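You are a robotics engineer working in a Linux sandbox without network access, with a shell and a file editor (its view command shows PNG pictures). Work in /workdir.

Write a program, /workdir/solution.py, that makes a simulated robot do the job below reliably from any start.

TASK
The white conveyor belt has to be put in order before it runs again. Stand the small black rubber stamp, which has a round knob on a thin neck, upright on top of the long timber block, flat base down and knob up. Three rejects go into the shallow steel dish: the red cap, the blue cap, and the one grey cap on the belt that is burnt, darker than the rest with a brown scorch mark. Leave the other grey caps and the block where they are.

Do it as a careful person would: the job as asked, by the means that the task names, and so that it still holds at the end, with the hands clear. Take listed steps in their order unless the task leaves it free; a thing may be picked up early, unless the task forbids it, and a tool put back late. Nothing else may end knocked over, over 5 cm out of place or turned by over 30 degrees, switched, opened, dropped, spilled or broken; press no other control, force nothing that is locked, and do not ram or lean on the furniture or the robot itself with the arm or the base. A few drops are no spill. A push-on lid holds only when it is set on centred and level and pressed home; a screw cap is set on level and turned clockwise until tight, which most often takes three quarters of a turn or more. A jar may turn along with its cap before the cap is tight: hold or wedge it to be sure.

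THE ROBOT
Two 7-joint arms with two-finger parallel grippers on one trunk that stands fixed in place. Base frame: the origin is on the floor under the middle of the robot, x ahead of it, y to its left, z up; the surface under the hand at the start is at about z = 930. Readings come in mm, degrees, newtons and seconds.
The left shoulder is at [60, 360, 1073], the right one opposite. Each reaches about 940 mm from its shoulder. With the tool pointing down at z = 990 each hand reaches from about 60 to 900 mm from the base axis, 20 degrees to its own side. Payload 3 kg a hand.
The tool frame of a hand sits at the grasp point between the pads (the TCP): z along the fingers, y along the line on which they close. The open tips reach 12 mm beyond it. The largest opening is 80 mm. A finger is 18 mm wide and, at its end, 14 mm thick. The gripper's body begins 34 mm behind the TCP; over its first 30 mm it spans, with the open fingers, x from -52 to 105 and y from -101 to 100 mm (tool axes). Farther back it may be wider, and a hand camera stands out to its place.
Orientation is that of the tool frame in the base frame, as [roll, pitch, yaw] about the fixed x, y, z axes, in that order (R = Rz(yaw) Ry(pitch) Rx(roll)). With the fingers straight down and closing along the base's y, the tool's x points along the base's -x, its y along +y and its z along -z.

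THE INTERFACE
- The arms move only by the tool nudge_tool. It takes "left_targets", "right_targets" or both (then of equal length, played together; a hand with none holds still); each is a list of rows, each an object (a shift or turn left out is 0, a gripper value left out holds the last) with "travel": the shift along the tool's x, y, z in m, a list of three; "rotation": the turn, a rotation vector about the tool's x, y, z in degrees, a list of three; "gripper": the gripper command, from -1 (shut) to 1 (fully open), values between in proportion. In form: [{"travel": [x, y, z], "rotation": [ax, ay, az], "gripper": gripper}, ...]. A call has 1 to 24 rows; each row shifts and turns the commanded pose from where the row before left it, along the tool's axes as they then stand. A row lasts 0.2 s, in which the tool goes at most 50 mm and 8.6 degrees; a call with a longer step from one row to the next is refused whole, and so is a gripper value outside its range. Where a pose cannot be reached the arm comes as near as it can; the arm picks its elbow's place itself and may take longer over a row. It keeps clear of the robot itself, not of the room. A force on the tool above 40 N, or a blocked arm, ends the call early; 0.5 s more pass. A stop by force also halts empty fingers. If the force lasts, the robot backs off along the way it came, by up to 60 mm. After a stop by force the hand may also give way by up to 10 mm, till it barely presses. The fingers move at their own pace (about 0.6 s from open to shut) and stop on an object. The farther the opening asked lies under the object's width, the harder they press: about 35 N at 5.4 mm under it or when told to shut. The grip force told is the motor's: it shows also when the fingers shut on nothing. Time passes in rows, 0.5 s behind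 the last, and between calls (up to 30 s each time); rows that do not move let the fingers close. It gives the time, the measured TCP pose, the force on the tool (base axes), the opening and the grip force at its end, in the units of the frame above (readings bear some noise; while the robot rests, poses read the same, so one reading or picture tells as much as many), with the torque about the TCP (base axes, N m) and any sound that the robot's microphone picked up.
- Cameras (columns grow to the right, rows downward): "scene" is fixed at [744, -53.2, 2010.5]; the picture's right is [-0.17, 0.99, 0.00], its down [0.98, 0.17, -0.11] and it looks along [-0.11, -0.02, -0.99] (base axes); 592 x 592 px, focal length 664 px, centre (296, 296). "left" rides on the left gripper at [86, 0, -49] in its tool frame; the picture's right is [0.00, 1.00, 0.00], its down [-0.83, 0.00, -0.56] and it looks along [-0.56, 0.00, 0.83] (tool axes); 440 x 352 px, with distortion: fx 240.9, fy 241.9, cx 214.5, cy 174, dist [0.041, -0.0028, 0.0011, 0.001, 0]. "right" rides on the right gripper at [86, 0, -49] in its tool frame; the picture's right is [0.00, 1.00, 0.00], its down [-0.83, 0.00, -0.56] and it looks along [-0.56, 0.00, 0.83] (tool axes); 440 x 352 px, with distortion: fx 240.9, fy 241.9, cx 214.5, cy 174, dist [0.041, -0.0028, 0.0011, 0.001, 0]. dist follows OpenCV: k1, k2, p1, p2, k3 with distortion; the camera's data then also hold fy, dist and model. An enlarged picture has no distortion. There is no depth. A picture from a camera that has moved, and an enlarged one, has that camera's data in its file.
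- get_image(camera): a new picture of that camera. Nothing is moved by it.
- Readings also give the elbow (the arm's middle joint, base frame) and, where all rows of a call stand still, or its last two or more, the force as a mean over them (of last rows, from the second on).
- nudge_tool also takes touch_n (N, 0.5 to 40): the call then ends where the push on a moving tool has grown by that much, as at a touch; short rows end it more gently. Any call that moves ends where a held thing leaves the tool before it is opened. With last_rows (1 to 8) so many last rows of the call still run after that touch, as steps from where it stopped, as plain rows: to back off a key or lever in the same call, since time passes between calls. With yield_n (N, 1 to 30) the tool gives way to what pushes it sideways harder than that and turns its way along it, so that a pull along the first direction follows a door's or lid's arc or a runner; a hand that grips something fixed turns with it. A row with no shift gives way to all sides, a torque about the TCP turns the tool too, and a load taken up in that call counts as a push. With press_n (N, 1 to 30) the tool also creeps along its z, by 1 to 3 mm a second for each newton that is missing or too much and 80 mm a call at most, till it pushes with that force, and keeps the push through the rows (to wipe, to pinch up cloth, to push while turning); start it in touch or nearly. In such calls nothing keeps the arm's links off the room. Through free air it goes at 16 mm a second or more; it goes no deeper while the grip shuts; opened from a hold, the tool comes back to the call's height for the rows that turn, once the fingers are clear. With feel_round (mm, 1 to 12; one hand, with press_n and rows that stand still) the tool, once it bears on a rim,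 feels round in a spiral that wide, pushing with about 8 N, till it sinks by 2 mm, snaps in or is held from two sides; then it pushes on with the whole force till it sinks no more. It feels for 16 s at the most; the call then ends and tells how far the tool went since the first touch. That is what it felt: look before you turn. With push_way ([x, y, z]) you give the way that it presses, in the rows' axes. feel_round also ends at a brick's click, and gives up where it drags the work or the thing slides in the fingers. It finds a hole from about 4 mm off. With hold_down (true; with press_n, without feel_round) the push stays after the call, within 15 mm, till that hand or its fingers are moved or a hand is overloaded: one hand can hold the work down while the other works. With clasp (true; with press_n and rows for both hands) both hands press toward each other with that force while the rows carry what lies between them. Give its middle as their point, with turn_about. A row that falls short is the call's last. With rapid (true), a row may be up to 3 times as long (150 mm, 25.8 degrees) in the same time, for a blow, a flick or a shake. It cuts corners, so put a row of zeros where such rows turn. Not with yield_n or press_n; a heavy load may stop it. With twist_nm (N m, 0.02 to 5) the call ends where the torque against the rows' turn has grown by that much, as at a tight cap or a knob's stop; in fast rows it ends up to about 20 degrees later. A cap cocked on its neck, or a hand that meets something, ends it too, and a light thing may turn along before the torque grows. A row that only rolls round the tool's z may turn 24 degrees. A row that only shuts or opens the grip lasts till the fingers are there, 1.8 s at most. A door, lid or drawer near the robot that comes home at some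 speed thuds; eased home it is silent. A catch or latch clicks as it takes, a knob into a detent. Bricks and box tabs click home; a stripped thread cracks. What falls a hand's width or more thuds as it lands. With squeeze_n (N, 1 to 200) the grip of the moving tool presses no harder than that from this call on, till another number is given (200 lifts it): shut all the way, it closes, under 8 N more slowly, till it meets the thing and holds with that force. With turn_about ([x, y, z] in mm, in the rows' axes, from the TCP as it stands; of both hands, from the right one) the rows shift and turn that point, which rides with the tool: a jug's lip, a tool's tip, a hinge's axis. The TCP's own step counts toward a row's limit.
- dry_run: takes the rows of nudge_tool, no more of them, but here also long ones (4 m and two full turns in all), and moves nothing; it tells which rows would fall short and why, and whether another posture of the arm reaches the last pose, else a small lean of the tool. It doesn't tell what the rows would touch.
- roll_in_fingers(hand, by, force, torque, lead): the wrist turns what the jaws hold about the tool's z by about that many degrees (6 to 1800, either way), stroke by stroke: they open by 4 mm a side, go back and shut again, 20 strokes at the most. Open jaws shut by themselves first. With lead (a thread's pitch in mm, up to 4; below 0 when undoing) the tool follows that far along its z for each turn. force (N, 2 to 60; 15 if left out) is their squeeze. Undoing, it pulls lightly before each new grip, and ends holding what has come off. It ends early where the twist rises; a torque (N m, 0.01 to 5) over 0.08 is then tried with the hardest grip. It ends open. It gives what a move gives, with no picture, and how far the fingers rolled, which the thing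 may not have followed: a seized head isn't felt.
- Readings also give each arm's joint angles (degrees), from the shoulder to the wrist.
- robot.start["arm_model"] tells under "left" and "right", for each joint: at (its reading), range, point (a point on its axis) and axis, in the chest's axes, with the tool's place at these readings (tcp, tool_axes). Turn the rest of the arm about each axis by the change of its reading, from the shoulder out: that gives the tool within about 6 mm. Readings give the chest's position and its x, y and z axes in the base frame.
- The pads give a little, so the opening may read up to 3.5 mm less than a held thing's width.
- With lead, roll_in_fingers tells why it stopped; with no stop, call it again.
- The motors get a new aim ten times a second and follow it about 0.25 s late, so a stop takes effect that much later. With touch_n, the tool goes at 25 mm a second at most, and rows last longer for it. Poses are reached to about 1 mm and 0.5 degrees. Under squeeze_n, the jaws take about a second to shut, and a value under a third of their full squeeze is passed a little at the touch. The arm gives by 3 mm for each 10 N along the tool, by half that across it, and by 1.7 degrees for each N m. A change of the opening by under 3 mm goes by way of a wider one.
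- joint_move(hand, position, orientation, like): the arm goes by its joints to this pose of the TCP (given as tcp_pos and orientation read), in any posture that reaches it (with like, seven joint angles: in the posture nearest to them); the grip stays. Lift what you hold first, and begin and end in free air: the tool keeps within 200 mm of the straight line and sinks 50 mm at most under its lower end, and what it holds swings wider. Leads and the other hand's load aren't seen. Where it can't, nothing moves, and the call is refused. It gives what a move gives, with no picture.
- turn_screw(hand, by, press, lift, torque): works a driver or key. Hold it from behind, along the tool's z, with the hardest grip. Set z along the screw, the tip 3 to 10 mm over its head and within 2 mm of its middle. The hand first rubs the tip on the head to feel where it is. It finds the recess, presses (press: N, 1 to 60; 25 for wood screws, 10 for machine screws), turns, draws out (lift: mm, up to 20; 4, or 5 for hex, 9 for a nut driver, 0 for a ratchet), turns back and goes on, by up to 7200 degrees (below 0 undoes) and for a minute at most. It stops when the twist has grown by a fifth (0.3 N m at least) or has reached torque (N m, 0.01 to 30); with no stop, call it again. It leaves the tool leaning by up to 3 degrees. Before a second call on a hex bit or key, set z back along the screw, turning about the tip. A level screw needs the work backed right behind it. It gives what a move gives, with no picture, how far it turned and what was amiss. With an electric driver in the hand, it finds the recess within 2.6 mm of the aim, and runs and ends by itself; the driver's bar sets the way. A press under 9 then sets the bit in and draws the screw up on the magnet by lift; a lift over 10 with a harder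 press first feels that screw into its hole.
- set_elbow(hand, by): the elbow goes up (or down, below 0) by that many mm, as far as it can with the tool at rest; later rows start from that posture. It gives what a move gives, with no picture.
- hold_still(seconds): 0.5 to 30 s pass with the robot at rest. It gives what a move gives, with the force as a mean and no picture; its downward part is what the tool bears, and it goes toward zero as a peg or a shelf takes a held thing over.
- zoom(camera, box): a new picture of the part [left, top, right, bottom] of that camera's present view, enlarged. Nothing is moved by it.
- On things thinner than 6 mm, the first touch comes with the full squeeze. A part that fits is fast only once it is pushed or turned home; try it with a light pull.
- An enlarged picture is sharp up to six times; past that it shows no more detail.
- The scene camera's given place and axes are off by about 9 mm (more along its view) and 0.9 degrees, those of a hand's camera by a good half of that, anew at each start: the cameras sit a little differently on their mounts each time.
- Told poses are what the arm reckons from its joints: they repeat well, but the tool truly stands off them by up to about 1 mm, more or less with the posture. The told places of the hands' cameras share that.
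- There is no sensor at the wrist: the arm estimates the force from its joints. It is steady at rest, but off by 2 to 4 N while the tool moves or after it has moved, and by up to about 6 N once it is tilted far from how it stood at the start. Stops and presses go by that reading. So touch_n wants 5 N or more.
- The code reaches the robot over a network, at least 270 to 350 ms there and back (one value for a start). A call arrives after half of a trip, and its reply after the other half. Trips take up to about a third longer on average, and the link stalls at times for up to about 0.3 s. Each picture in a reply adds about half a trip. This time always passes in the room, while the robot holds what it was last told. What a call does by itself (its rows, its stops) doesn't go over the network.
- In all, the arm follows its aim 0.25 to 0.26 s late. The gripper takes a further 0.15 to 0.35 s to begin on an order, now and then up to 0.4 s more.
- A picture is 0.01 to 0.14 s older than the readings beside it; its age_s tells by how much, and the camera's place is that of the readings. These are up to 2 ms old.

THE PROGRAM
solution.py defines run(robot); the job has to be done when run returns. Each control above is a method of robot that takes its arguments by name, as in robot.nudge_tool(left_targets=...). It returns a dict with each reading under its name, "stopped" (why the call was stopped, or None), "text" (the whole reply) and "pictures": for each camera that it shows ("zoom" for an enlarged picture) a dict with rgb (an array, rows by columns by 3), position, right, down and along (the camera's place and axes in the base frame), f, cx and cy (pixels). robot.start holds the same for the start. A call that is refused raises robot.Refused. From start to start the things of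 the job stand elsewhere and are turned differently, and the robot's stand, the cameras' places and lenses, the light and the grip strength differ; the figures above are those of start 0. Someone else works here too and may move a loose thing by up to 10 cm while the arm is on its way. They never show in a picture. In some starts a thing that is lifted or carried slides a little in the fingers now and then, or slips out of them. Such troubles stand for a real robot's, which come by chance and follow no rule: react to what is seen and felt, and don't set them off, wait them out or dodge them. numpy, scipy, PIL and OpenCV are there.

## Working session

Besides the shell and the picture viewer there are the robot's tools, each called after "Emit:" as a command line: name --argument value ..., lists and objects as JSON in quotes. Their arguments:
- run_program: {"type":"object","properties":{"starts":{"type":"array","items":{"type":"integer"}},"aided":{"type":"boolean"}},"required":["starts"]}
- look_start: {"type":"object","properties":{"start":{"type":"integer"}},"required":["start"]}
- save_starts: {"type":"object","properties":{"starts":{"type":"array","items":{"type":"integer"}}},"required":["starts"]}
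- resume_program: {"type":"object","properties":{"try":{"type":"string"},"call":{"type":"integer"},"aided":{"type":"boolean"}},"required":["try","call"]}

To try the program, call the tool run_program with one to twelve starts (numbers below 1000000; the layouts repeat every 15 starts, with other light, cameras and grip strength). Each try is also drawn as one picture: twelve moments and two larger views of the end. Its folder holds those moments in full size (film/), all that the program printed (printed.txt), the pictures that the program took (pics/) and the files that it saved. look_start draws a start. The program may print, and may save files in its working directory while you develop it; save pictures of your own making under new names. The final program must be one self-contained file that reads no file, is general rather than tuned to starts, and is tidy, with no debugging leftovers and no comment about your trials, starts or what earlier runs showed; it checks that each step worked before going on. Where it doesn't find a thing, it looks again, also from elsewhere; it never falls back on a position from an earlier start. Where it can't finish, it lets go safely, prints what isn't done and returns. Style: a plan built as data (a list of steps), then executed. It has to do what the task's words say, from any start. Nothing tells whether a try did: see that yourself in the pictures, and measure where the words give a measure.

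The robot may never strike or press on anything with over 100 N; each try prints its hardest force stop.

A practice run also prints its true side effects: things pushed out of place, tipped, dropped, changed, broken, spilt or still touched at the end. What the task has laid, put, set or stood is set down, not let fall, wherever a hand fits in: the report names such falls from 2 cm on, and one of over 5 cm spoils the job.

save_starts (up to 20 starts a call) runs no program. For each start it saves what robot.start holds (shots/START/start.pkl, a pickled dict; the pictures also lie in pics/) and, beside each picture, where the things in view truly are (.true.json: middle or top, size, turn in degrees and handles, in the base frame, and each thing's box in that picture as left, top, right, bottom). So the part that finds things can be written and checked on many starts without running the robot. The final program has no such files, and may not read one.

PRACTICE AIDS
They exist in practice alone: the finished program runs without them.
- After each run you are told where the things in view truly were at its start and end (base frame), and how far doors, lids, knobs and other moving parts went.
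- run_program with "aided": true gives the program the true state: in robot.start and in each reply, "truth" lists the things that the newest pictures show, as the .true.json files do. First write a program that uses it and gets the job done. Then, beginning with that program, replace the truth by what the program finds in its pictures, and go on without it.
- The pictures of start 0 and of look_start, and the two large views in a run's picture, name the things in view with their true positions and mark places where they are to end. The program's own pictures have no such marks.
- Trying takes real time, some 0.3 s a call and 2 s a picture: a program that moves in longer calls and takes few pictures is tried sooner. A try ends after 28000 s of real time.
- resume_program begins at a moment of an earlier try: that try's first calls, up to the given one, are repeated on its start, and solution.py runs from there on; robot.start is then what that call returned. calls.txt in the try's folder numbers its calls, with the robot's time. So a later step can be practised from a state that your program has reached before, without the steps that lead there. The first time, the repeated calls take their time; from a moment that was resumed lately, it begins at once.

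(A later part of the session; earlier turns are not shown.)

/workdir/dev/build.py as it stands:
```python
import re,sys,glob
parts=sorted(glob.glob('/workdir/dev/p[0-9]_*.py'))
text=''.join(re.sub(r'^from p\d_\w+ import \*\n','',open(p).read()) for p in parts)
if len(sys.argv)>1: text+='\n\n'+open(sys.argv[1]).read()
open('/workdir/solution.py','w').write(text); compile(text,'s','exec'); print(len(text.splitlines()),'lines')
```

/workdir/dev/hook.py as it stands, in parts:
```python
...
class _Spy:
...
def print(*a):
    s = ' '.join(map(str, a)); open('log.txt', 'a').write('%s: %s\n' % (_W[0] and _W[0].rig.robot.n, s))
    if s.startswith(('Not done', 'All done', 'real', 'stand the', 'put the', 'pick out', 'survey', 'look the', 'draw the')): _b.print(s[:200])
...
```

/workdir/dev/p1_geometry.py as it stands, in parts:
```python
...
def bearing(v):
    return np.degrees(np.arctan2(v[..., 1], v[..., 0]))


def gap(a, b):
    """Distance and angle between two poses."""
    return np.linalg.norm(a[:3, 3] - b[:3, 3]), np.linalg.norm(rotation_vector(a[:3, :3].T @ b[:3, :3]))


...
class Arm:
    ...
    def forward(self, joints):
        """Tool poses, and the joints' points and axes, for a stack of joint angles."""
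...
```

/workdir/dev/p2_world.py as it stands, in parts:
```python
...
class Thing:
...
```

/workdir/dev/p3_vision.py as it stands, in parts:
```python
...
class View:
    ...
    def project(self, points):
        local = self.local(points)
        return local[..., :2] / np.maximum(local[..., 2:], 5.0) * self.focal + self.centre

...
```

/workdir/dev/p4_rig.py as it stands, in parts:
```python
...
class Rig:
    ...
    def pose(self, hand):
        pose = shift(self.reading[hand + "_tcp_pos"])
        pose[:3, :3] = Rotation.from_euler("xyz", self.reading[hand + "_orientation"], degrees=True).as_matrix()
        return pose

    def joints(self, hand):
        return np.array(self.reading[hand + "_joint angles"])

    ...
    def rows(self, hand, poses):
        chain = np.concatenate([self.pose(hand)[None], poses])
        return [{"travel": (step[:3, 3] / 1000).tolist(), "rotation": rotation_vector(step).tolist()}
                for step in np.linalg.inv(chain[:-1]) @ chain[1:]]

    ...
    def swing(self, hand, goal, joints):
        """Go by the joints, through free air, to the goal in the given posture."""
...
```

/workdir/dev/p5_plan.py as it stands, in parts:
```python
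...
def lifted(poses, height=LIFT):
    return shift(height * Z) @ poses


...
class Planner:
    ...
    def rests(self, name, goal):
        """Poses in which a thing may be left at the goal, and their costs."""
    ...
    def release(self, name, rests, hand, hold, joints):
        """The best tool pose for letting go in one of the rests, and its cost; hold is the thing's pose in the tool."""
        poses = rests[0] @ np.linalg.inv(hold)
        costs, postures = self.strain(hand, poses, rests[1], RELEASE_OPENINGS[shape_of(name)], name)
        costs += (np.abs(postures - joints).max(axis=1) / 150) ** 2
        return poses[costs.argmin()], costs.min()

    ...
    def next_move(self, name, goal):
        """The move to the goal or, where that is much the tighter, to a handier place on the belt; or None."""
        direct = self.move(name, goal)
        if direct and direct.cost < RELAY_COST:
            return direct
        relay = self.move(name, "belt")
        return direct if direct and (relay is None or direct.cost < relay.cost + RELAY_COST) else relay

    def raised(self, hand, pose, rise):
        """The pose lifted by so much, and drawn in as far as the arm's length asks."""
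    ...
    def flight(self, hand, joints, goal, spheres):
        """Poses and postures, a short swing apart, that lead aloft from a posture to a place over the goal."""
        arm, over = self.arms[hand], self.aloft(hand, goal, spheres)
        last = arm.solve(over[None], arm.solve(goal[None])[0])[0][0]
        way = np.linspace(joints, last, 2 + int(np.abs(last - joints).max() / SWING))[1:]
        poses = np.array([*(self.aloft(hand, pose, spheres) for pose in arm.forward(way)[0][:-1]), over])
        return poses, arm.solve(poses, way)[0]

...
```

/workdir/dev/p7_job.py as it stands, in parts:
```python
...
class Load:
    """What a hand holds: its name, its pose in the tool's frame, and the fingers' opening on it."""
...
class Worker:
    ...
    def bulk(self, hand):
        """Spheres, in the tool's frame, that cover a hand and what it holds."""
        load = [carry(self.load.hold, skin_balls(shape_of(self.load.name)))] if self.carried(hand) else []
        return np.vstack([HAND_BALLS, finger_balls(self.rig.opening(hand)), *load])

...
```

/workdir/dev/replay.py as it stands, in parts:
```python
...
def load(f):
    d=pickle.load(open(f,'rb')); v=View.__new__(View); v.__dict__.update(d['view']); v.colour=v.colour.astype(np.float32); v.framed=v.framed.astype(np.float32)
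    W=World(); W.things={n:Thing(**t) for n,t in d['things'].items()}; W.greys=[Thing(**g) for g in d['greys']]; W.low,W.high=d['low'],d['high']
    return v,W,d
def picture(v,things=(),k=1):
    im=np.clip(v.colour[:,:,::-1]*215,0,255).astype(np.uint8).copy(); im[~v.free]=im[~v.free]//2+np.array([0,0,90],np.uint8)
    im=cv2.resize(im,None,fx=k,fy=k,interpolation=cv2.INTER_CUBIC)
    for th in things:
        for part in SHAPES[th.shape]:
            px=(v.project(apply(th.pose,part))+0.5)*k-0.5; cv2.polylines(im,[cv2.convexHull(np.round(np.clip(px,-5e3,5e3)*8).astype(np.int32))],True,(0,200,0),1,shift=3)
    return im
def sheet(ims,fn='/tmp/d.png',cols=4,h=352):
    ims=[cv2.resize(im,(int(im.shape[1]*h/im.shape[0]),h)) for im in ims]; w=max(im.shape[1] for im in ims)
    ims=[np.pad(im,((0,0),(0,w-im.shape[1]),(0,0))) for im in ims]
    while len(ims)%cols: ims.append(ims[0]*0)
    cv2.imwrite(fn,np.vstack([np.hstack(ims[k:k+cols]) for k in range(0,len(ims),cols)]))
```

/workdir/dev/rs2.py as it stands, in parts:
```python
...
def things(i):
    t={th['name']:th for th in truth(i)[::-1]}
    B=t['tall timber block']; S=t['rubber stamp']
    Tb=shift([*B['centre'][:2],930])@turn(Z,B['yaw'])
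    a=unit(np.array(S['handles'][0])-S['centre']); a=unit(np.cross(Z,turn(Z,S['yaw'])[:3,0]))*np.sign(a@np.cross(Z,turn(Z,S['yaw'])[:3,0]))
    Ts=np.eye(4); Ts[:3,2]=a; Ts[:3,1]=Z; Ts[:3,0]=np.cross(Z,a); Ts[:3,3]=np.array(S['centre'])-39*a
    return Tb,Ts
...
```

```bash
cd /workdir/runs; for s in 8 13 6; do echo == $s; cut -c1-200 013_start$s/log.txt; done; ls 013_start8 | head -50
```

```text
== 8
48:   spot burnt cap scene ([868.0, -234.0, 941.0], 'flat', 0.91)
48: move stamp left block 3.4
52:   spot stamp left []
58:   spot stamp left []
66:   spot stamp left []
70:   spot stamp scene ([677.0, 232.0, 945.0], 'lying', 0.73)
75: gripped stamp 29.0 [1.9 0.1]
81: belies 0.0 0.0 22853.074149535423
84: set down stamp True [ 0.2 -0.3  1.1] [-0.4, -1.5, 4.9] 29.0
88:   spot stamp left ([677.0, 127.0, 1020.0], 'standing', 0.92)
88: move red cap right dish 0.6
97:   spot red cap right ([630.0, -107.0, 941.0], 'flat', 1.0)
100: gripped red cap 38.9 [0.5 0.5]
104:   spot dish right ([716.0, -341.0, 930.0], 'flat', 0.52)
107: set down red cap True [-0.1 -0.2 -0.9] [-1.0, 0.1, 1.1] 38.9
111:   spot red cap right ([746.0, -344.0, 956.0], 'flat', 1.0)
111: move blue cap left belt 4.0
121:   spot blue cap left ([893.0, 182.0, 941.0], 'flat', 1.0)
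123: put the blue cap into the dish: the left hand ended 26 mm from its aim (stopped in row 7 (left hand): the arm was blocked (forearm on something outside); the commanded pose is now the measured on
126: move blue cap left belt 4.0
130:   spot blue cap left ([893.0, 181.0, 941.0], 'flat', 1.0)
132: put the blue cap into the dish: the left hand ended 28 mm from its aim (stopped in row 6 (left hand): the arm was blocked (forearm on something outside); the commanded pose is now the measured on
135: move blue cap left belt 4.0
139:   spot blue cap left ([893.0, 181.0, 941.0], 'flat', 1.0)
141: put the blue cap into the dish: the left hand ended 35 mm from its aim (stopped in row 5 (left hand): the arm was blocked (forearm on something outside); the commanded pose is now the measured on
144: move blue cap left belt 4.0
148:   spot blue cap left ([893.0, 181.0, 941.0], 'flat', 1.0)
150: put the blue cap into the dish: the left hand ended 35 mm from its aim (stopped in row 4 (left hand): the arm was blocked (forearm on something outside); the commanded pose is now the measured on
153: move blue cap left belt 4.0
157:   spot blue cap left ([893.0, 182.0, 941.0], 'flat', 1.0)
159: put the blue cap into the dish: the left hand ended 37 mm from its aim (stopped in row 4 (left hand): the arm was blocked (forearm on something outside); the commanded pose is now the measured on
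162: move blue cap left belt 4.0
166:   spot blue cap left ([893.0, 181.0, 941.0], 'flat', 1.0)
168: put the blue cap into the dish: the left hand ended 36 mm from its aim (stopped in row 3 (left hand): the arm was blocked (forearm on something outside); the commanded pose is now the measured on
171: move blue cap left belt 4.0
175:   spot blue cap left ([893.0, 181.0, 941.0], 'flat', 1.0)
177: put the blue cap into the dish: the left hand ended 39 mm from its aim (stopped in row 4 (left hand): the arm was blocked (forearm on something outside); the commanded pose is now the measured on
180: move blue cap left belt 4.0
184:   spot blue cap left ([893.0, 182.0, 941.0], 'flat', 1.0)
186: put the blue cap into the dish: the left hand ended 31 mm from its aim (stopped in row 6 (left hand): the arm was blocked (forearm on something outside); the commanded pose is now the measured on
189: move blue cap left belt 4.0
193:   spot blue cap left ([893.0, 181.0, 941.0], 'flat', 1.0)
195: put the blue cap into the dish: the left hand ended 29 mm from its aim (stopped in row 6 (left hand): the arm was blocked (forearm on something outside); the commanded pose is now the measured on
198: move blue cap left belt 4.0
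202:   spot blue cap left ([893.0, 181.0, 941.0], 'flat', 1.0)
204: put the blue cap into the dish: the left hand ended 23 mm from its aim (stopped in row 7 (left hand): the arm was blocked (forearm on something outside); the commanded pose is now the measured on
207: move blue cap left belt 4.0
211:   spot blue cap left ([893.0, 182.0, 941.0], 'flat', 1.0)
214: gripped blue cap 39.8 [1.3 0.3]
222: set down blue cap True [-0.3 -0.   0.8] [0.1, -0.2, -1.1] 38.2
226:   spot blue cap left ([619.0, -48.0, 941.0], 'flat', 1.0)
226: move burnt cap right dish 1.9
234:   spot burnt cap right ([861.0, -235.0, 941.0], 'flat', 0.63)
237: gripped burnt cap 35.8 [0.5 0.1]
242:   spot dish right ([717.0, -340.0, 930.0], 'flat', 0.54)
245: set down burnt cap True [ 0.2  0.3 -1. ] [0.4, -1.0, -0.3] 35.8
249:   spot burnt cap right ([700.0, -319.0, 956.0], 'flat', 0.64)
255:   spot dish scene ([715.0, -343.0, 930.0], 'flat', 0.79)
256:   spot stamp scene ([684.0, 116.0, 1020.0], 'standing', 0.85)
257:   spot red cap scene ([746.0, -345.0, 956.0], 'flat', 1.0)
258:   spot blue cap scene ([619.0, -50.0, 941.0], 'flat', 1.0)
259:   spot burnt cap scene ([706.0, -328.0, 956.0], 'flat', 0.62)
259: move blue cap right dish 1.2
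264:   spot blue cap right ([620.0, -50.0, 941.0], 'flat', 1.0)
267: gripped blue cap 38.9 [0.5 0.4]
271:   spot dish right ([717.0, -341.0, 930.0], 'flat', 0.39)
274: set down blue cap True [-0.1  0.5 -1.4] [-0.5, -1.9, 0.8] 38.9
278:   spot blue cap right ([699.0, -371.0, 956.0], 'flat', 1.0)
281: All done.
281: real 640 s
== 13
48:   spot burnt cap scene ([770.0, -133.0, 941.0], 'flat', 0.86)
48: stroke left [104. 222.  14.  82. -80.  10. 155.   0.  -5.] 2.9 (array([104., 222.,  14.,  82., -80.,  10., 155.,   0.,  -5.]), np.float64(2.9))
48: fetch 0.0
48: fetch 0.0
54:   spot dish left ([514.0, -179.0, 930.0], 'flat', 0.46)
57: gripped dish 2.7 [1.6 0.6]
67: dipped [1.1 0.2] [  5.3  60.   31.   51.6  44.5  19.4 -16.9] [-0.5, 2.2, -3.0]
70: swept None [2.3 0.5] 2.5
81: set down dish True [-0.1  0.5  2.7] [-0.8, 2.8, -1.3] 2.5
89:   spot dish scene ([515.0, -177.0, 930.0], 'flat', 0.58)
89:   spot red cap scene ([655.0, -59.0, 941.0], 'flat', 0.99)
89:   spot blue cap scene ([600.0, 199.0, 941.0], 'flat', 1.0)
94:   spot stamp left ([856.0, 96.0, 945.0], 'lying', 0.9)
94: stroke left [ 94. 206.  18.  75. -56.   5. 154.   1.   0.] 1.6 (array([ 94., 206.,  18.,  75., -56.,   5., 154.,   1.,   0.]), np.float64(1.6))
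94: fetch 0.0
94: fetch 0.0
99:   spot dish left ([515.0, -177.0, 930.0], 'flat', 0.47)
102: gripped dish 2.7 [1.9 0.9]
112: dipped [0.8 0.2] [  1.6  51.8  25.8  61.4  42.2  32.8 -16.8] [1.0, 1.8, -4.0]
115: swept None [2.7 0.2] 2.5
126: set down dish True [0.8 1.2 3.1] [0.0, 1.4, -1.7] 2.5
134:   spot dish scene ([520.0, -176.0, 930.0], 'flat', 0.55)
134:   spot red cap scene ([655.0, -59.0, 941.0], 'flat', 1.0)
134:   spot blue cap scene ([600.0, 199.0, 941.0], 'flat', 1.0)
139:   spot stamp left ([829.0, 277.0, 945.0], 'lying', 0.97)
139: move stamp left block 0.5
146:   spot stamp left ([830.0, 276.0, 945.0], 'lying', 0.9)
149: gripped stamp 29.1 [0.9 0.5]
155: belies 0.0 32.77200548582246 10508.889759120402
158: set down stamp True [0.3 0.4 0.2] [-0.7, 2.1, -1.5] 29.1
162:   spot stamp left ([786.0, 75.0, 1020.0], 'standing', 0.93)
162: move red cap left dish 0.5
169:   spot red cap left ([655.0, -59.0, 941.0], 'flat', 1.0)
172: gripped red cap 38.2 [0.4 0.3]
176:   spot dish left ([520.0, -175.0, 930.0], 'flat', 0.52)
179: set down red cap True [ 0.6 -0.3 -1.7] [-0.3, 0.2, -1.1] 38.2
183:   spot red cap left ([552.0, -175.0, 956.0], 'flat', 1.0)
183: move blue cap left dish 0.6
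188:   spot blue cap left ([601.0, 198.0, 941.0], 'flat', 1.0)
191: gripped blue cap 39.1 [0.5 0.3]
195:   spot dish left ([520.0, -174.0, 930.0], 'flat', 0.55)
198: set down blue cap True [ 0.6  0.5 -1.2] [-0.6, 1.6, -0.8] 39.1
202:   spot blue cap left ([505.0, -145.0, 956.0], 'flat', 1.0)
202: move burnt cap right dish 2.0
211:   spot burnt cap right []
216:   spot burnt cap right ([769.0, -132.0, 941.0], 'flat', 0.91)
223: gripped burnt cap 35.5 [0.3 0.4]
227:   spot dish right ([520.0, -175.0, 930.0], 'flat', 0.36)
230: set down burnt cap True [-0.2 -0.4 -0.7] [-1.0, 1.8, -0.4] 35.5
234:   spot burnt cap right ([503.0, -203.0, 956.0], 'flat', 0.67)
239:   spot dish scene ([520.0, -176.0, 930.0], 'flat', 0.63)
240:   spot stamp scene ([786.0, 75.0, 1020.0], 'standing', 1.0)
241:   spot red cap scene ([552.0, -176.0, 956.0], 'flat', 1.0)
242:   spot blue cap scene ([505.0, -146.0, 956.0], 'flat', 1.0)
243:   spot burnt cap scene ([505.0, -205.0, 956.0], 'flat', 0.6)
243: All done.
243: real 806 s
== 6
47:   spot burnt cap scene ([918.0, -286.0, 941.0], 'flat', 0.8)
47: move stamp left block 0.9
52:   spot stamp left []
57:   spot stamp left []
66:   spot stamp right []
71:   spot stamp scene ([678.0, 24.0, 961.0], 'propped', 0.51)
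71: move stamp left block 2.7
77:   spot stamp left []
85:   spot stamp left []
92:   spot stamp right []
97:   spot stamp scene ([678.0, 24.0, 961.0], 'propped', 0.51)
104: gripped stamp 29.1 [0.5 0.2]
110: belies 0.0 0.0 4943.845997429072
113: set down stamp True [-0.7 -0.2  0.6] [-1.9, -1.4, -0.8] 29.1
117:   spot stamp left []
125:   spot stamp left ([680.0, -24.0, 1020.0], 'standing', 0.99)
125: move red cap right dish 0.7
133:   spot red cap right ([730.0, -175.0, 941.0], 'flat', 1.0)
136: gripped red cap 38.4 [0.9 0.4]
140:   spot dish right []
146:   spot dish left ([762.0, -487.0, 930.0], 'flat', 0.67)
153: put the red cap into the dish: the red cap has slid in the fingers
160: set down red cap True [-0.3 -0.2 14.3] [0.3, -0.5, -2.4] 26.2
166: move red cap right dish 1.0
173:   spot red cap right ([675.0, 154.0, 941.0], 'flat', 1.0)
173: move blue cap left belt 7.8
182:   spot blue cap left ([929.0, 192.0, 941.0], 'flat', 1.0)
185: gripped blue cap 38.7 [1.2 0.4]
193: set down blue cap True [-0.5 -0.1 -0.8] [0.9, -1.5, 0.2] 38.4
197:   spot blue cap left ([720.0, -199.0, 941.0], 'flat', 1.0)
197: move burnt cap right dish 3.3
207:   spot burnt cap right ([917.0, -284.0, 941.0], 'flat', 0.97)
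210: gripped burnt cap 34.9 [1.4 0.4]
214:   spot dish right []
221:   spot dish left ([762.0, -487.0, 930.0], 'flat', 0.68)
228: set down burnt cap True [-0.1  1.   1.5] [2.0, -1.8, 0.4] 34.6
232:   spot burnt cap right ([743.0, -517.0, 956.0], 'flat', 0.54)
237:   spot dish scene ([759.0, -487.0, 930.0], 'flat', 0.64)
238:   spot stamp scene ([680.0, -25.0, 1020.0], 'standing', 1.0)
239:   spot red cap scene ([674.0, 154.0, 941.0], 'flat', 1.0)
240:   spot blue cap scene ([719.0, -201.0, 941.0], 'flat', 1.0)
241:   spot burnt cap scene ([742.0, -517.0, 956.0], 'flat', 0.79)
241: move red cap right dish 1.2
246:   spot red cap right ([675.0, 154.0, 941.0], 'flat', 1.0)
249: gripped red cap 38.7 [1.1 0.1]
255:   spot dish right ([761.0, -487.0, 930.0], 'flat', 0.48)
258: set down red cap True [-0.  -0.4 -0.1] [-1.5, 0.8, 0.4] 37.8
262:   spot red cap right ([790.0, -487.0, 956.0], 'flat', 1.0)
262: move blue cap right dish 0.7
267:   spot blue cap right ([719.0, -200.0, 941.0], 'flat', 1.0)
270: gripped blue cap 39.0 [0.5 0.3]
274:   spot dish right ([760.0, -487.0, 930.0], 'flat', 0.46)
277: set down blue cap True [ 0.4  0.  -0.5] [1.4, -1.0, -3.1] 38.4
281:   spot blue cap right ([745.0, -457.0, 956.0], 'flat', 1.0)
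284: All done.
284: real 753 s
calls.txt
film
film.png
log.txt
pics
printed.txt
solution.py
view005.pkl
view010.pkl
view013.pkl
view016.pkl
view019.pkl
view022.pkl
view030.pkl
view033.pkl
view036.pkl
view039.pkl
view042.pkl
view047.pkl
view048.pkl
view052.pkl
view058.pkl
view066.pkl
view070.pkl
view081.pkl
view088.pkl
view097.pkl
view104.pkl
view111.pkl
view121.pkl
view130.pkl
view139.pkl
view148.pkl
view157.pkl
view166.pkl
view175.pkl
view184.pkl
view193.pkl
view202.pkl
view211.pkl
view226.pkl
view234.pkl
view242.pkl
view249.pkl
view254.pkl
view255.pkl
view256.pkl
view257.pkl
view258.pkl
view259.pkl
```

```bash
cd /workdir/dev; cat > /tmp/v1.py <<'E'
from replay import *
fs=[(2,97),(2,100),(4,56),(4,89),(5,143),(5,187),(5,358),(10,86),(10,133),(8,52),(8,58),(8,66),(6,52),(6,57),(6,66),(6,117)]
ims=[]
for s,n in fs:
    v,W,d=load(f'/workdir/runs/013_start{s}/view{n:03d}.pkl')
    im=picture(v,[W.things['stamp'],W.things['block']]); cv2.putText(im,f'{s}:{n}',(5,20),0,0.7,(255,0,255),2); ims.append(im)
sheet(ims,'/tmp/d.png',4,330)
E
PYTHONPATH=. python3 /tmp/v1.py
```

```text
Traceback (most recent call last):
  File "/tmp/v1.py", line 1, in <module>
    from replay import *
  File "/workdir/dev/replay.py", line 3, in <module>
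    from p7_job import *
  File "/workdir/dev/p7_job.py", line 1, in <module>
    from p6_rake import *
  File "/workdir/dev/p6_rake.py", line 1, in <module>
    from p5_plan import *
  File "/workdir/dev/p5_plan.py", line 1, in <module>
    from p4_rig import *
  File "/workdir/dev/p4_rig.py", line 1, in <module>
    from p3_vision import *
  File "/workdir/dev/p3_vision.py", line 1, in <module>
    from p2_world import *
  File "/workdir/dev/p2_world.py", line 1, in <module>
    from p1_geometry import *
  File "/workdir/dev/p1_geometry.py", line 9, in <module>
    import cv2
ModuleNotFoundError: No module named 'cv2'
```

View /tmp/d.png

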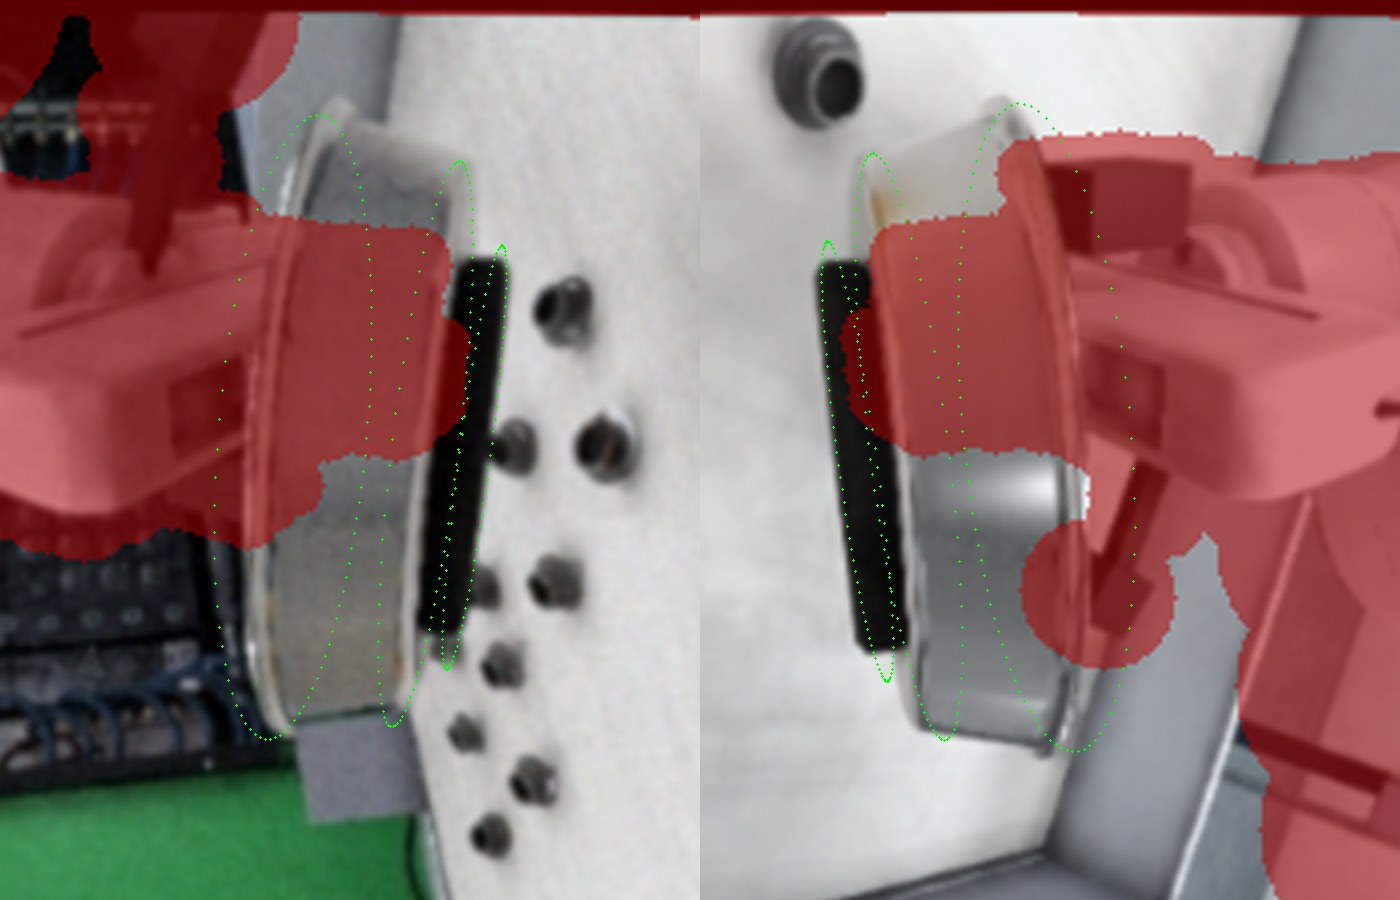

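```bash
cd /workdir/dev; echo $PYTHONPATH; cat > /usr/local/bin/py 2>/dev/null <<'E' || true
E
cat > /workdir/dev/py <<'E'
#!/bin/bash
PYTHONPATH=/workdir/dev:$PYTHONPATH exec python3 "$@"
E
chmod +x py; rm -f /usr/local/bin/py 2>/dev/null; ./py /tmp/v1.py
```

```text
(no output)
```

View /tmp/d.png

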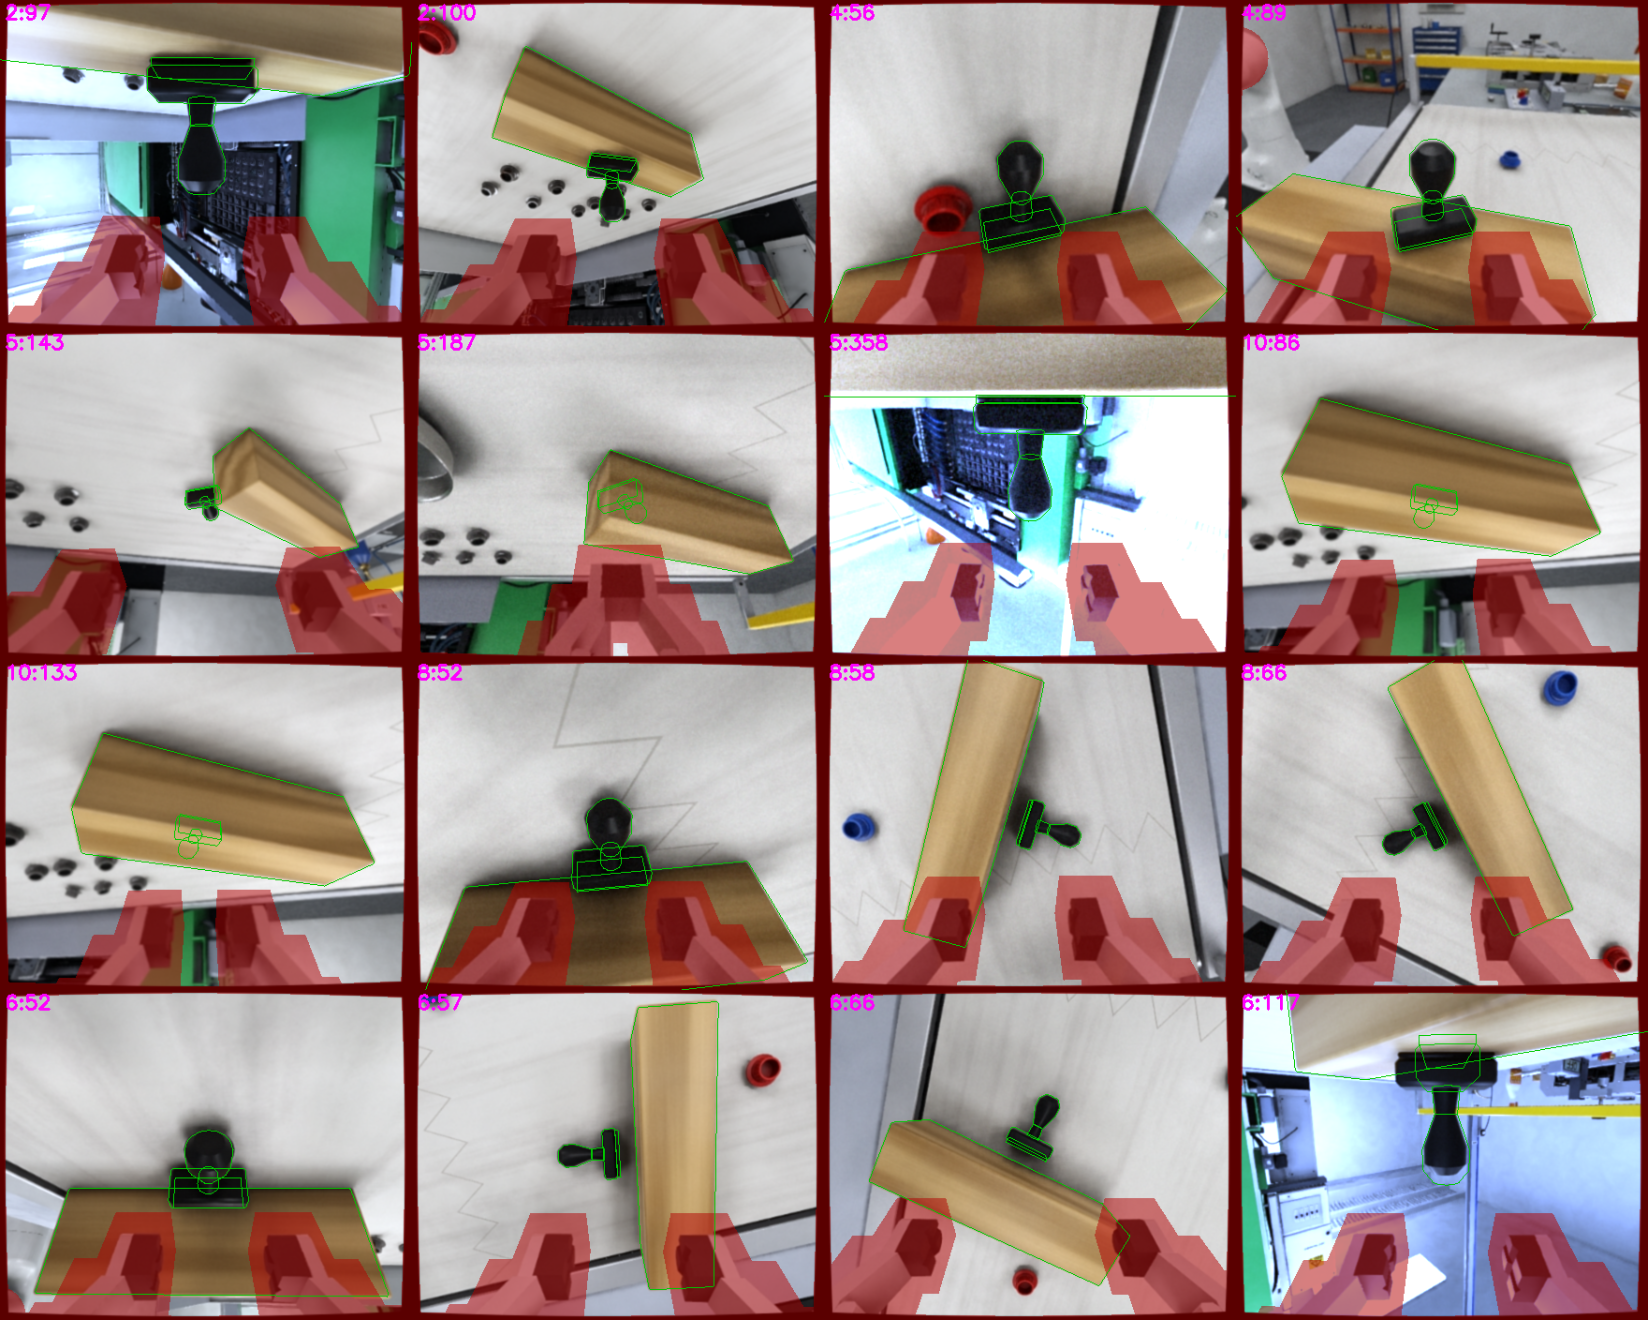

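```bash
cd /workdir/runs/013_start8; sed -n 108,128p calls.txt | cut -c1-260; ls film pics | head -40; cd /workdir/dev; cat > /tmp/v2.py <<'E'
from replay import *
for s in (1,2,4,5,6,7,8,9,10,11,12,13):
    f=sorted(glob.glob(f'/workdir/runs/013_start{s}/view*.pkl'))[-1]
    v,W,d=load(f); print(s,W.low,W.high,W.things['block'].place,bearing(W.things['block'].pose[:3,0]).round())
E
./py /tmp/v2.py
```

```text
108 200.1 s nudge_tool
109 202.1 s nudge_tool
110 203.3 s nudge_tool
111 203.5 s get_image
112 205.7 s nudge_tool
113 207.2 s nudge_tool
114 209.2 s joint_move
115 211.9 s joint_move
116 214.5 s joint_move
117 216.4 s joint_move
118 218.3 s joint_move
119 220.1 s joint_move
120 222.5 s nudge_tool
121 222.7 s get_image
122 224.2 s nudge_tool
123 226.3 s nudge_tool
124 227.9 s nudge_tool
125 229.8 s nudge_tool
126 231.0 s nudge_tool
127 232.9 s nudge_tool
128 233.2 s dry_run
film:
00_0s.png
01_20s.png
02_45s.png
03_87s.png
04_105s.png
05_130s.png
06_161s.png
07_203s.png
08_252s.png
09_312s.png
10_387s.png
11_456s.png

pics:
000_left.json
000_left.png
000_right.json
000_right.png
000_scene.json
000_scene.png
006_scene.json
006_scene.png
012_left.json
012_left.png
016_left.json
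016_left.png
019_left.json
019_left.png
023_left.json
023_left.png
027_left.json
027_left.png
037_right.json
037_right.png
041_right.json
041_right.png
044_right.json
044_right.png
048_right.json
1 [  476. -1000.] [1502.  608.] [923.2 171.4 930. ] 41.0
2 [  425. -1000.] [1502.  503.] [857.  -26.8 930. ] 13.0
4 [ 479. -760.] [1502.  551.] [579.8  -3.2 930. ] -4.0
5 [ 425. -808.] [1502.  503.] [908.2 190.5 930. ] 64.0
6 [ 527. -817.] [1445.  497.] [666.9 -34.4 930. ] 169.0
7 [ 473. -766.] [1391.  569.] [904.7 227.8 930. ] 62.0
8 [ 473. -763.] [1502.  578.] [724.8 201.2 930. ] 57.0
9 [ 425. -715.] [1340.  626.] [875.9 149.5 930. ] -179.0
10 [ 425. -763.] [1502.  584.] [922.8 112.7 930. ] 56.0
11 [ 425. -712.] [1346.  629.] [823.5 -41.2 930. ] 6.0
12 [ 326. -820.] [1244.  509.] [842.3  60.4 930. ] 162.0
13 [ 377. -661.] [1502.  704.] [785.7  73.5 930. ] 91.0
```

View /workdir/runs/013_start8/film.png

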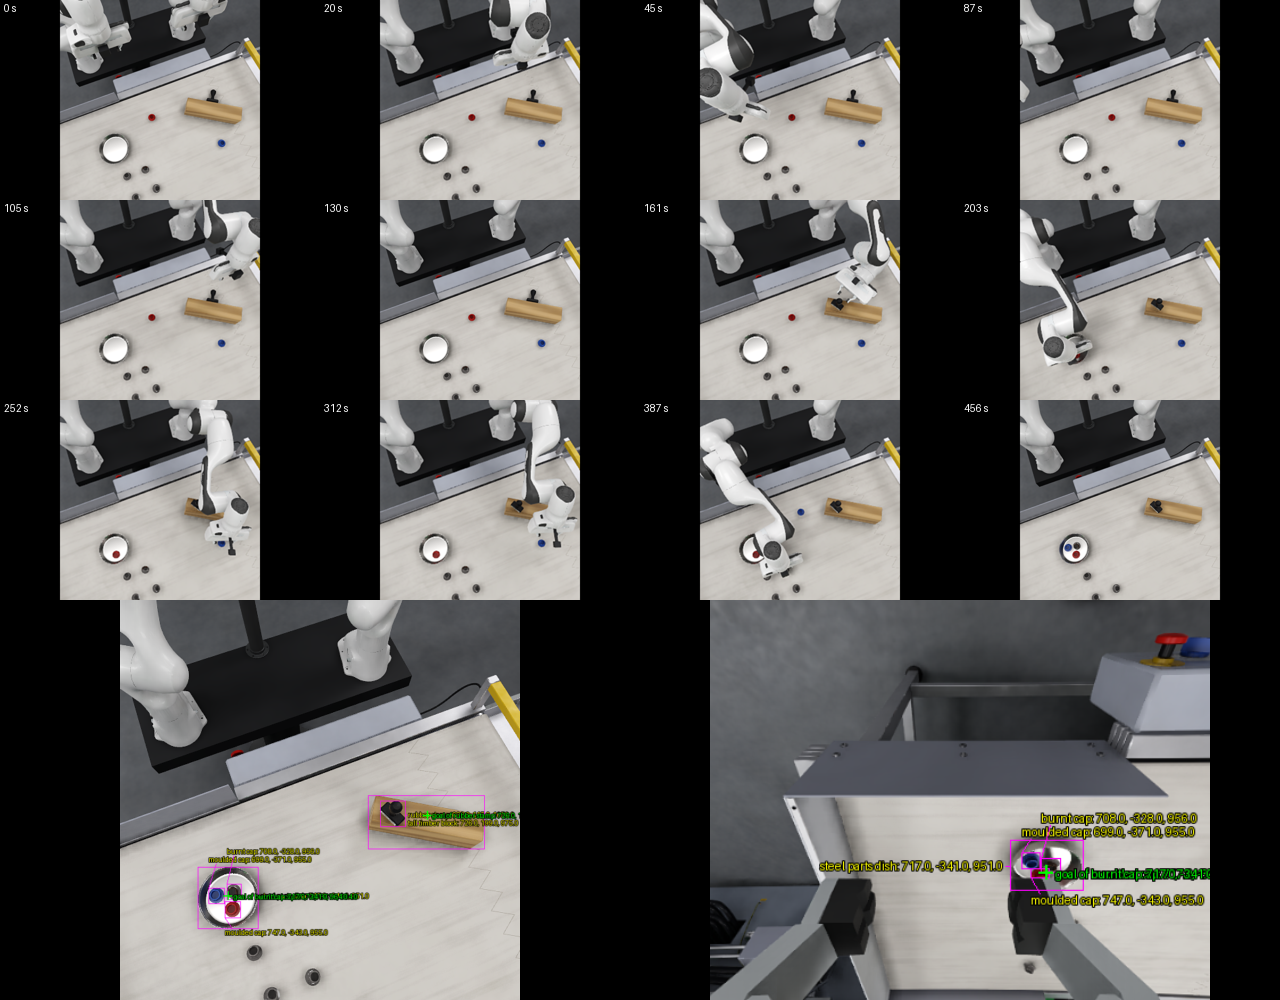

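```bash
cd /workdir/dev; ls ../runs/013_start1/view* | head -24 | tr '\n' ' ' | sed 's#../runs/013_start1/##g'; echo; ls ../runs/013_start10/view* | tr '\n' ' ' | sed 's#../runs/013_start10/##g'; cat > /tmp/v3.py <<'E'
from replay import *
fs=[(1,69),(1,71),(10,65),(10,109),(10,111),(5,67)]
ims=[]
for s,n in fs:
    v,W,d=load(f'/workdir/runs/013_start{s}/view{n:03d}.pkl')
    v.free[:]=True
    L=d['load']; dish=Thing('dish',d['poses'][L['hand']]@L['hold'])
    im=picture(v,[W.things['stamp'],W.things['block'],dish],3)
    c=(v.project(W.things['stamp'].place)*3).astype(int); im=np.pad(im,((400,400),(400,400),(0,0)))[c[1]+400-330:c[1]+400+170,c[0]+400-250:c[0]+400+250].copy()
    cv2.putText(im,f'{s}:{n}',(5,20),0,0.7,(255,0,255),2); ims.append(im)
sheet(ims,'/tmp/d.png',3,500)
E
./py /tmp/v3.py
```

```text
view005.pkl view010.pkl view013.pkl view016.pkl view019.pkl view022.pkl view030.pkl view033.pkl view036.pkl view039.pkl view042.pkl view047.pkl view048.pkl view049.pkl view050.pkl view056.pkl view066.pkl view069.pkl view071.pkl view089.pkl view093.pkl view100.pkl view124.pkl view131.pkl 
view005.pkl view010.pkl view013.pkl view016.pkl view019.pkl view022.pkl view031.pkl view034.pkl view037.pkl view040.pkl view043.pkl view048.pkl view049.pkl view054.pkl view065.pkl view086.pkl view090.pkl view095.pkl view106.pkl view109.pkl view111.pkl view129.pkl view133.pkl 
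```

View /tmp/d.png

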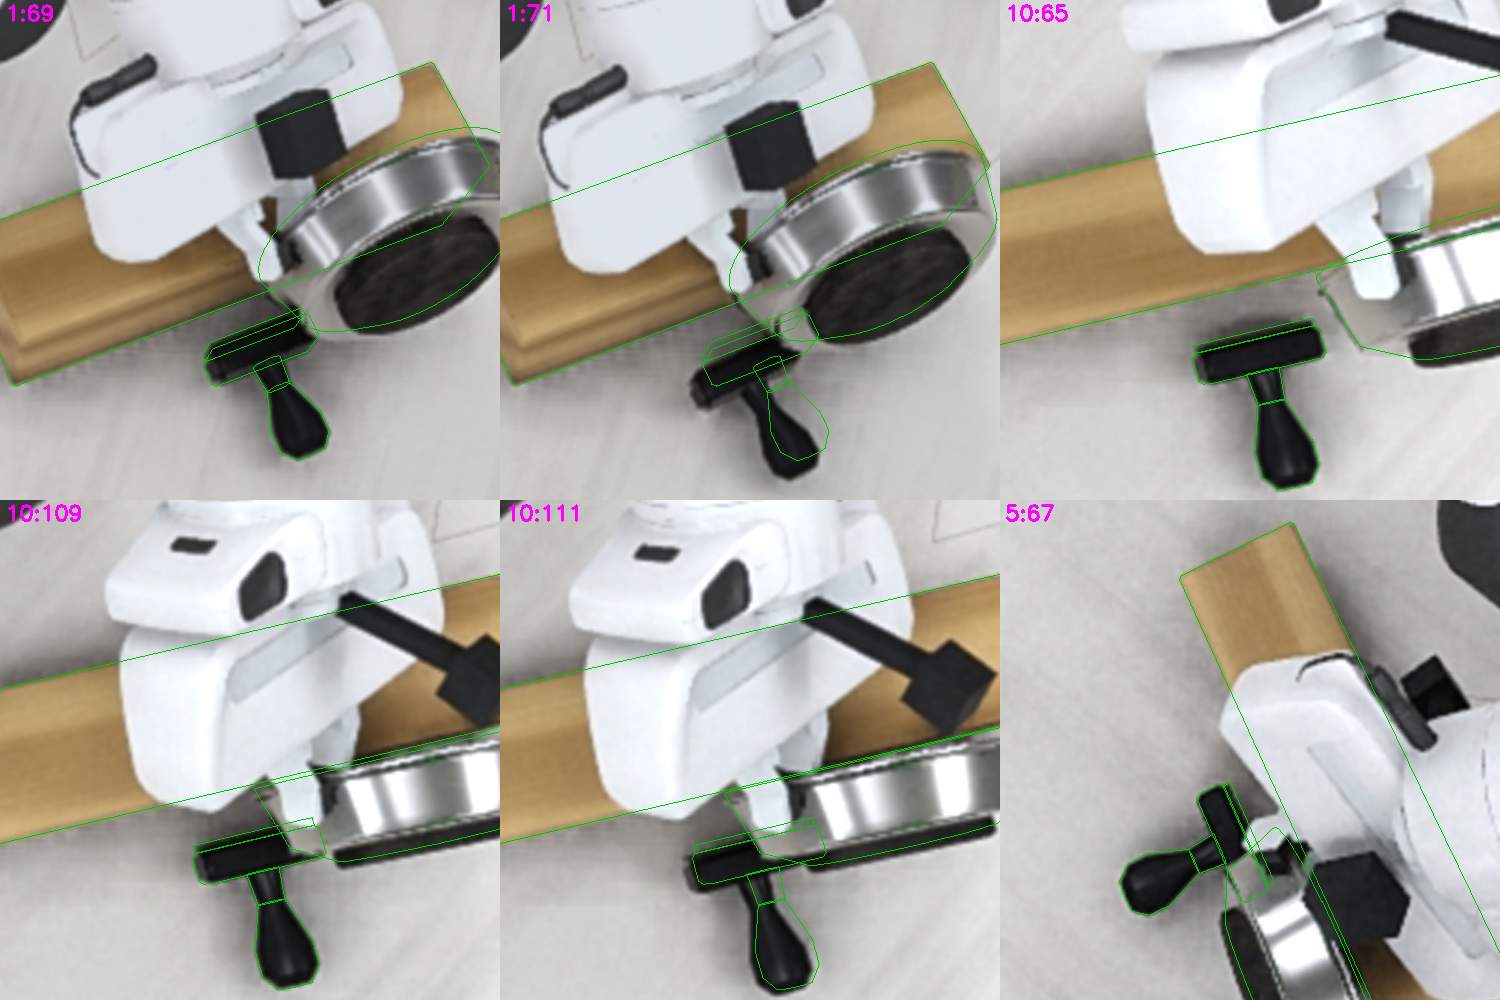

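```bash
cd /workdir/dev; cat > /tmp/exp.py <<'E'
import numpy as np
from scipy.spatial.transform import Rotation
np.set_printoptions(precision=1,suppress=True)
def pose(r,h): 
    return np.array(r[h+'_tcp_pos']),Rotation.from_euler('xyz',r[h+'_orientation'],degrees=True).as_matrix()
def run(robot):
    r=robot.start; print([k for k in r if k.startswith('arm')]); p,R=pose(r,'left'); p0=p
    way=np.array([np.cos(np.radians(221)),np.sin(np.radians(221)),0])
    for k in range(14):
        r=robot.nudge_tool(left_targets=[{'travel':(R.T@way*0.0025).tolist()}]*2+[{}]*0)
        p,_=pose(r,'left'); print(k,(p-p0).round(1),r['left_contact_force'],r['left_torque'],r['left_width'],r['left_joint angles'],r['stopped'])
    robot.zoom(camera='scene',box=[330,330,530,530])
E
cp /tmp/exp.py /workdir/solution.py; sed -n 66,72p ../runs/013_start1/calls.txt
```

```text
66 147.5 s get_image
67 149.2 s nudge_tool
68 151.6 s nudge_tool
69 152.0 s get_image
70 154.1 s nudge_tool
71 154.4 s get_image
72 155.9 s nudge_tool
```

Emit:
resume_program --try "013_start1" --call 68

```text
start 1: the program ran to its end; ended at 170 s after 15 calls; force stops 0; side effects: dish tipped; dish was pushed out of place; dish is still touched; bearer is still touched; picture: runs/014_start1/film.png
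truly, at the start (base frame, mm): rubber stamp middle [985.0, 99.0, 945.0], turned 41.0 degrees; tall timber block middle [921.0, 172.0, 975.0], turned 41.0 degrees; moulded cap middle [796.0, -9.0, 941.0], turned -47.0 degrees; steel parts dish middle [718.0, -200.0, 951.0], turned -9.0 degrees; moulded cap middle [707.0, 72.0, 941.0], turned -71.0 degrees; burnt cap middle [867.0, -233.0, 942.0], turned 150.0 degrees
truly, at the end (base frame, mm): rubber stamp middle [974.0, 54.0, 945.0], turned 59.0 degrees; tall timber block middle [921.0, 172.0, 975.0], turned 41.0 degrees; moulded cap middle [796.0, -9.0, 941.0], turned -47.0 degrees; steel parts dish middle [965.0, 122.0, 1023.0], turned -127.0 degrees; moulded cap middle [707.0, 72.0, 941.0], turned -71.0 degrees; burnt cap middle [867.0, -233.0, 942.0], turned 150.0 degrees; moulded cap middle [1083.0, -126.0, 942.0], turned 110.0 degrees; moulded cap middle [969.0, -212.0, 942.0], turned 85.0 degrees; moulded cap middle [1085.0, -215.0, 942.0], turned 95.0 degrees; moulded cap middle [1195.0, -124.0, 942.0], turned 160.0 degrees; moulded cap middle [970.0, -318.0, 942.0], turned 125.0 degrees; moulded cap middle [863.0, -327.0, 942.0], turned 170.0 degrees; moulded cap middle [1087.0, -284.0, 942.0], turned 105.0 degrees; moulded cap middle [1197.0, -212.0, 942.0], turned 80.0 degrees
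['arm_model']
0 [-3.5 -3.4 -0.6] [2.7, 4.0, 2.1] [0.34, 0.14, 0.14] 2.7 [2.8, 62.6, 20.0, 45.6, 33.6, 30.7, -43.7] None
1 [-7.6 -6.7 -0.6] [6.1, 2.6, 2.8] [0.5, 0.18, -0.07] 2.7 [2.5, 61.1, 20.3, 48.3, 34.0, 29.7, -44.3] None
2 [-11.3  -9.6  -1. ] [4.4, 3.4, 1.6] [0.44, 0.16, 0.12] 2.7 [2.3, 59.9, 20.6, 50.6, 34.5, 28.5, -44.7] None
3 [-14.8 -13.1  -1. ] [4.7, 3.9, 0.7] [0.24, 0.37, 0.0] 2.7 [2.3, 58.9, 20.9, 52.3, 34.8, 27.8, -45.1] None
4 [-18.8 -16.5  -1. ] [3.1, 4.0, 1.5] [0.5, 0.13, 0.09] 2.7 [2.1, 57.8, 21.3, 54.5, 35.3, 26.5, -45.6] None
5 [-22.5 -19.9  -0.6] [4.1, 3.0, 1.8] [0.45, 0.28, 0.07] 2.7 [1.9, 56.9, 21.8, 56.2, 35.8, 25.7, -46.0] None
6 [-26.  -22.8  -0.6] [3.8, 4.4, 2.0] [0.32, 0.17, 0.07] 2.7 [1.8, 56.0, 22.1, 57.9, 36.2, 24.8, -46.3] None
7 [-29.7 -25.3  -0.9] [3.0, 3.5, 1.7] [0.27, 0.17, 0.13] 2.7 [1.7, 55.2, 22.4, 59.4, 36.6, 24.0, -46.8] None
8 [-33.6 -29.2  -0.9] [3.4, 3.9, 2.0] [0.36, 0.07, 0.08] 2.7 [1.7, 54.3, 22.7, 61.0, 36.9, 23.1, -47.1] None
9 [-37.2 -32.8  -0.7] [2.2, 4.5, 0.9] [0.25, 0.06, 0.03] 2.7 [1.6, 53.7, 23.1, 62.3, 37.3, 22.6, -47.3] None
10 [-40.9 -35.7  -0.6] [4.4, 3.9, 2.1] [0.37, 0.25, -0.03] 2.7 [1.4, 53.0, 23.5, 63.6, 37.7, 21.7, -47.7] None
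11 [-44.4 -39.3  -0.7] [2.5, 3.7, 1.6] [0.5, 0.11, 0.16] 2.7 [1.5, 52.3, 23.8, 64.9, 37.9, 20.9, -47.8] None
12 [-48.  -42.5  -0.7] [4.1, 3.1, 1.7] [0.39, 0.11, 0.11] 2.7 [1.4, 51.6, 24.2, 66.3, 38.4, 20.0, -48.2] None
13 [-52.2 -45.8  -0.4] [3.2, 4.3, 0.7] [0.35, 0.21, -0.01] 2.7 [1.3, 51.0, 24.6, 67.4, 38.8, 19.5, -48.5] None
```

```bash
cd /workdir/dev; cat > resume.py <<'E'
"""python3 resume.py view.pkl snippet.py : build a solution that restores the world from a view pickle, then runs snippet's go(worker)"""
import sys,pickle,base64,subprocess
d=pickle.load(open(sys.argv[1],'rb')); keep={k:d[k] for k in ('things','greys','low','high','load')}; keep['mounts']=d.get('mounts')
for t in list(keep['things'].values())+keep['greys']: t['outline']=None
src=open('/workdir/dev/hook.py').read()+'''
import base64
_d=pickle.loads(base64.b64decode(%r))
def run(robot):
    np.set_printoptions(precision=1, suppress=True, linewidth=200)
    global print
    w=Worker(_Spy(robot)); W=w.world
    W.things={n:Thing(**t) for n,t in _d['things'].items()}; W.greys=[Thing(**g) for g in _d['greys']]; W.low,W.high=_d['low'],_d['high']
    if _d['mounts']: w.rig.mounts=_d['mounts']
    w.load=_d['load'] and Load(**_d['load'])
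    go(w)
''' % base64.b64encode(pickle.dumps(keep)).decode()+open(sys.argv[2]).read()
open('/tmp/_extra.py','w').write(src); subprocess.run(['python3','/workdir/dev/build.py','/tmp/_extra.py'])
E
cat > /tmp/s.py <<'E'
def go(w):
    P=_b.print; rig=w.rig; h='right'; pl=w.planner
    P(rig.joints(h), rig.pose(h), rig.arms[h].low, rig.arms[h].high)
    m=pl.next_move('stamp','block'); hold=np.linalg.inv(m.grasp)@w.world.things['stamp'].pose
    w.load=Load(h,'stamp',hold,28.2)
    rel,c=pl.release('stamp',pl.rests('stamp','block'),h,hold,rig.joints(h))
    goal=pl.raised(h,rel,90)
    poses,js=pl.flight(h,rig.joints(h),goal,w.bulk(h))
    for p,j in zip(poses,js):
        P(p[:3,3],p[:3,2].round(2),j, gap(rig.arms[h].forward(j[None])[0][0],p))
        P('   dry',rig.robot.dry_run(right_targets=rig.rows(h,p[None]))['text'][:400])
    p=lifted(rig.pose(h),10); P(rig.swing(h,p,rig.joints(h)),rig.joints(h))
    for p,j in zip(poses,js): P(rig.swing(h,p,j),rig.joints(h))
E
python3 resume.py ../runs/013_start2/view055.pkl /tmp/s.py
```

```text
1642 lines
```

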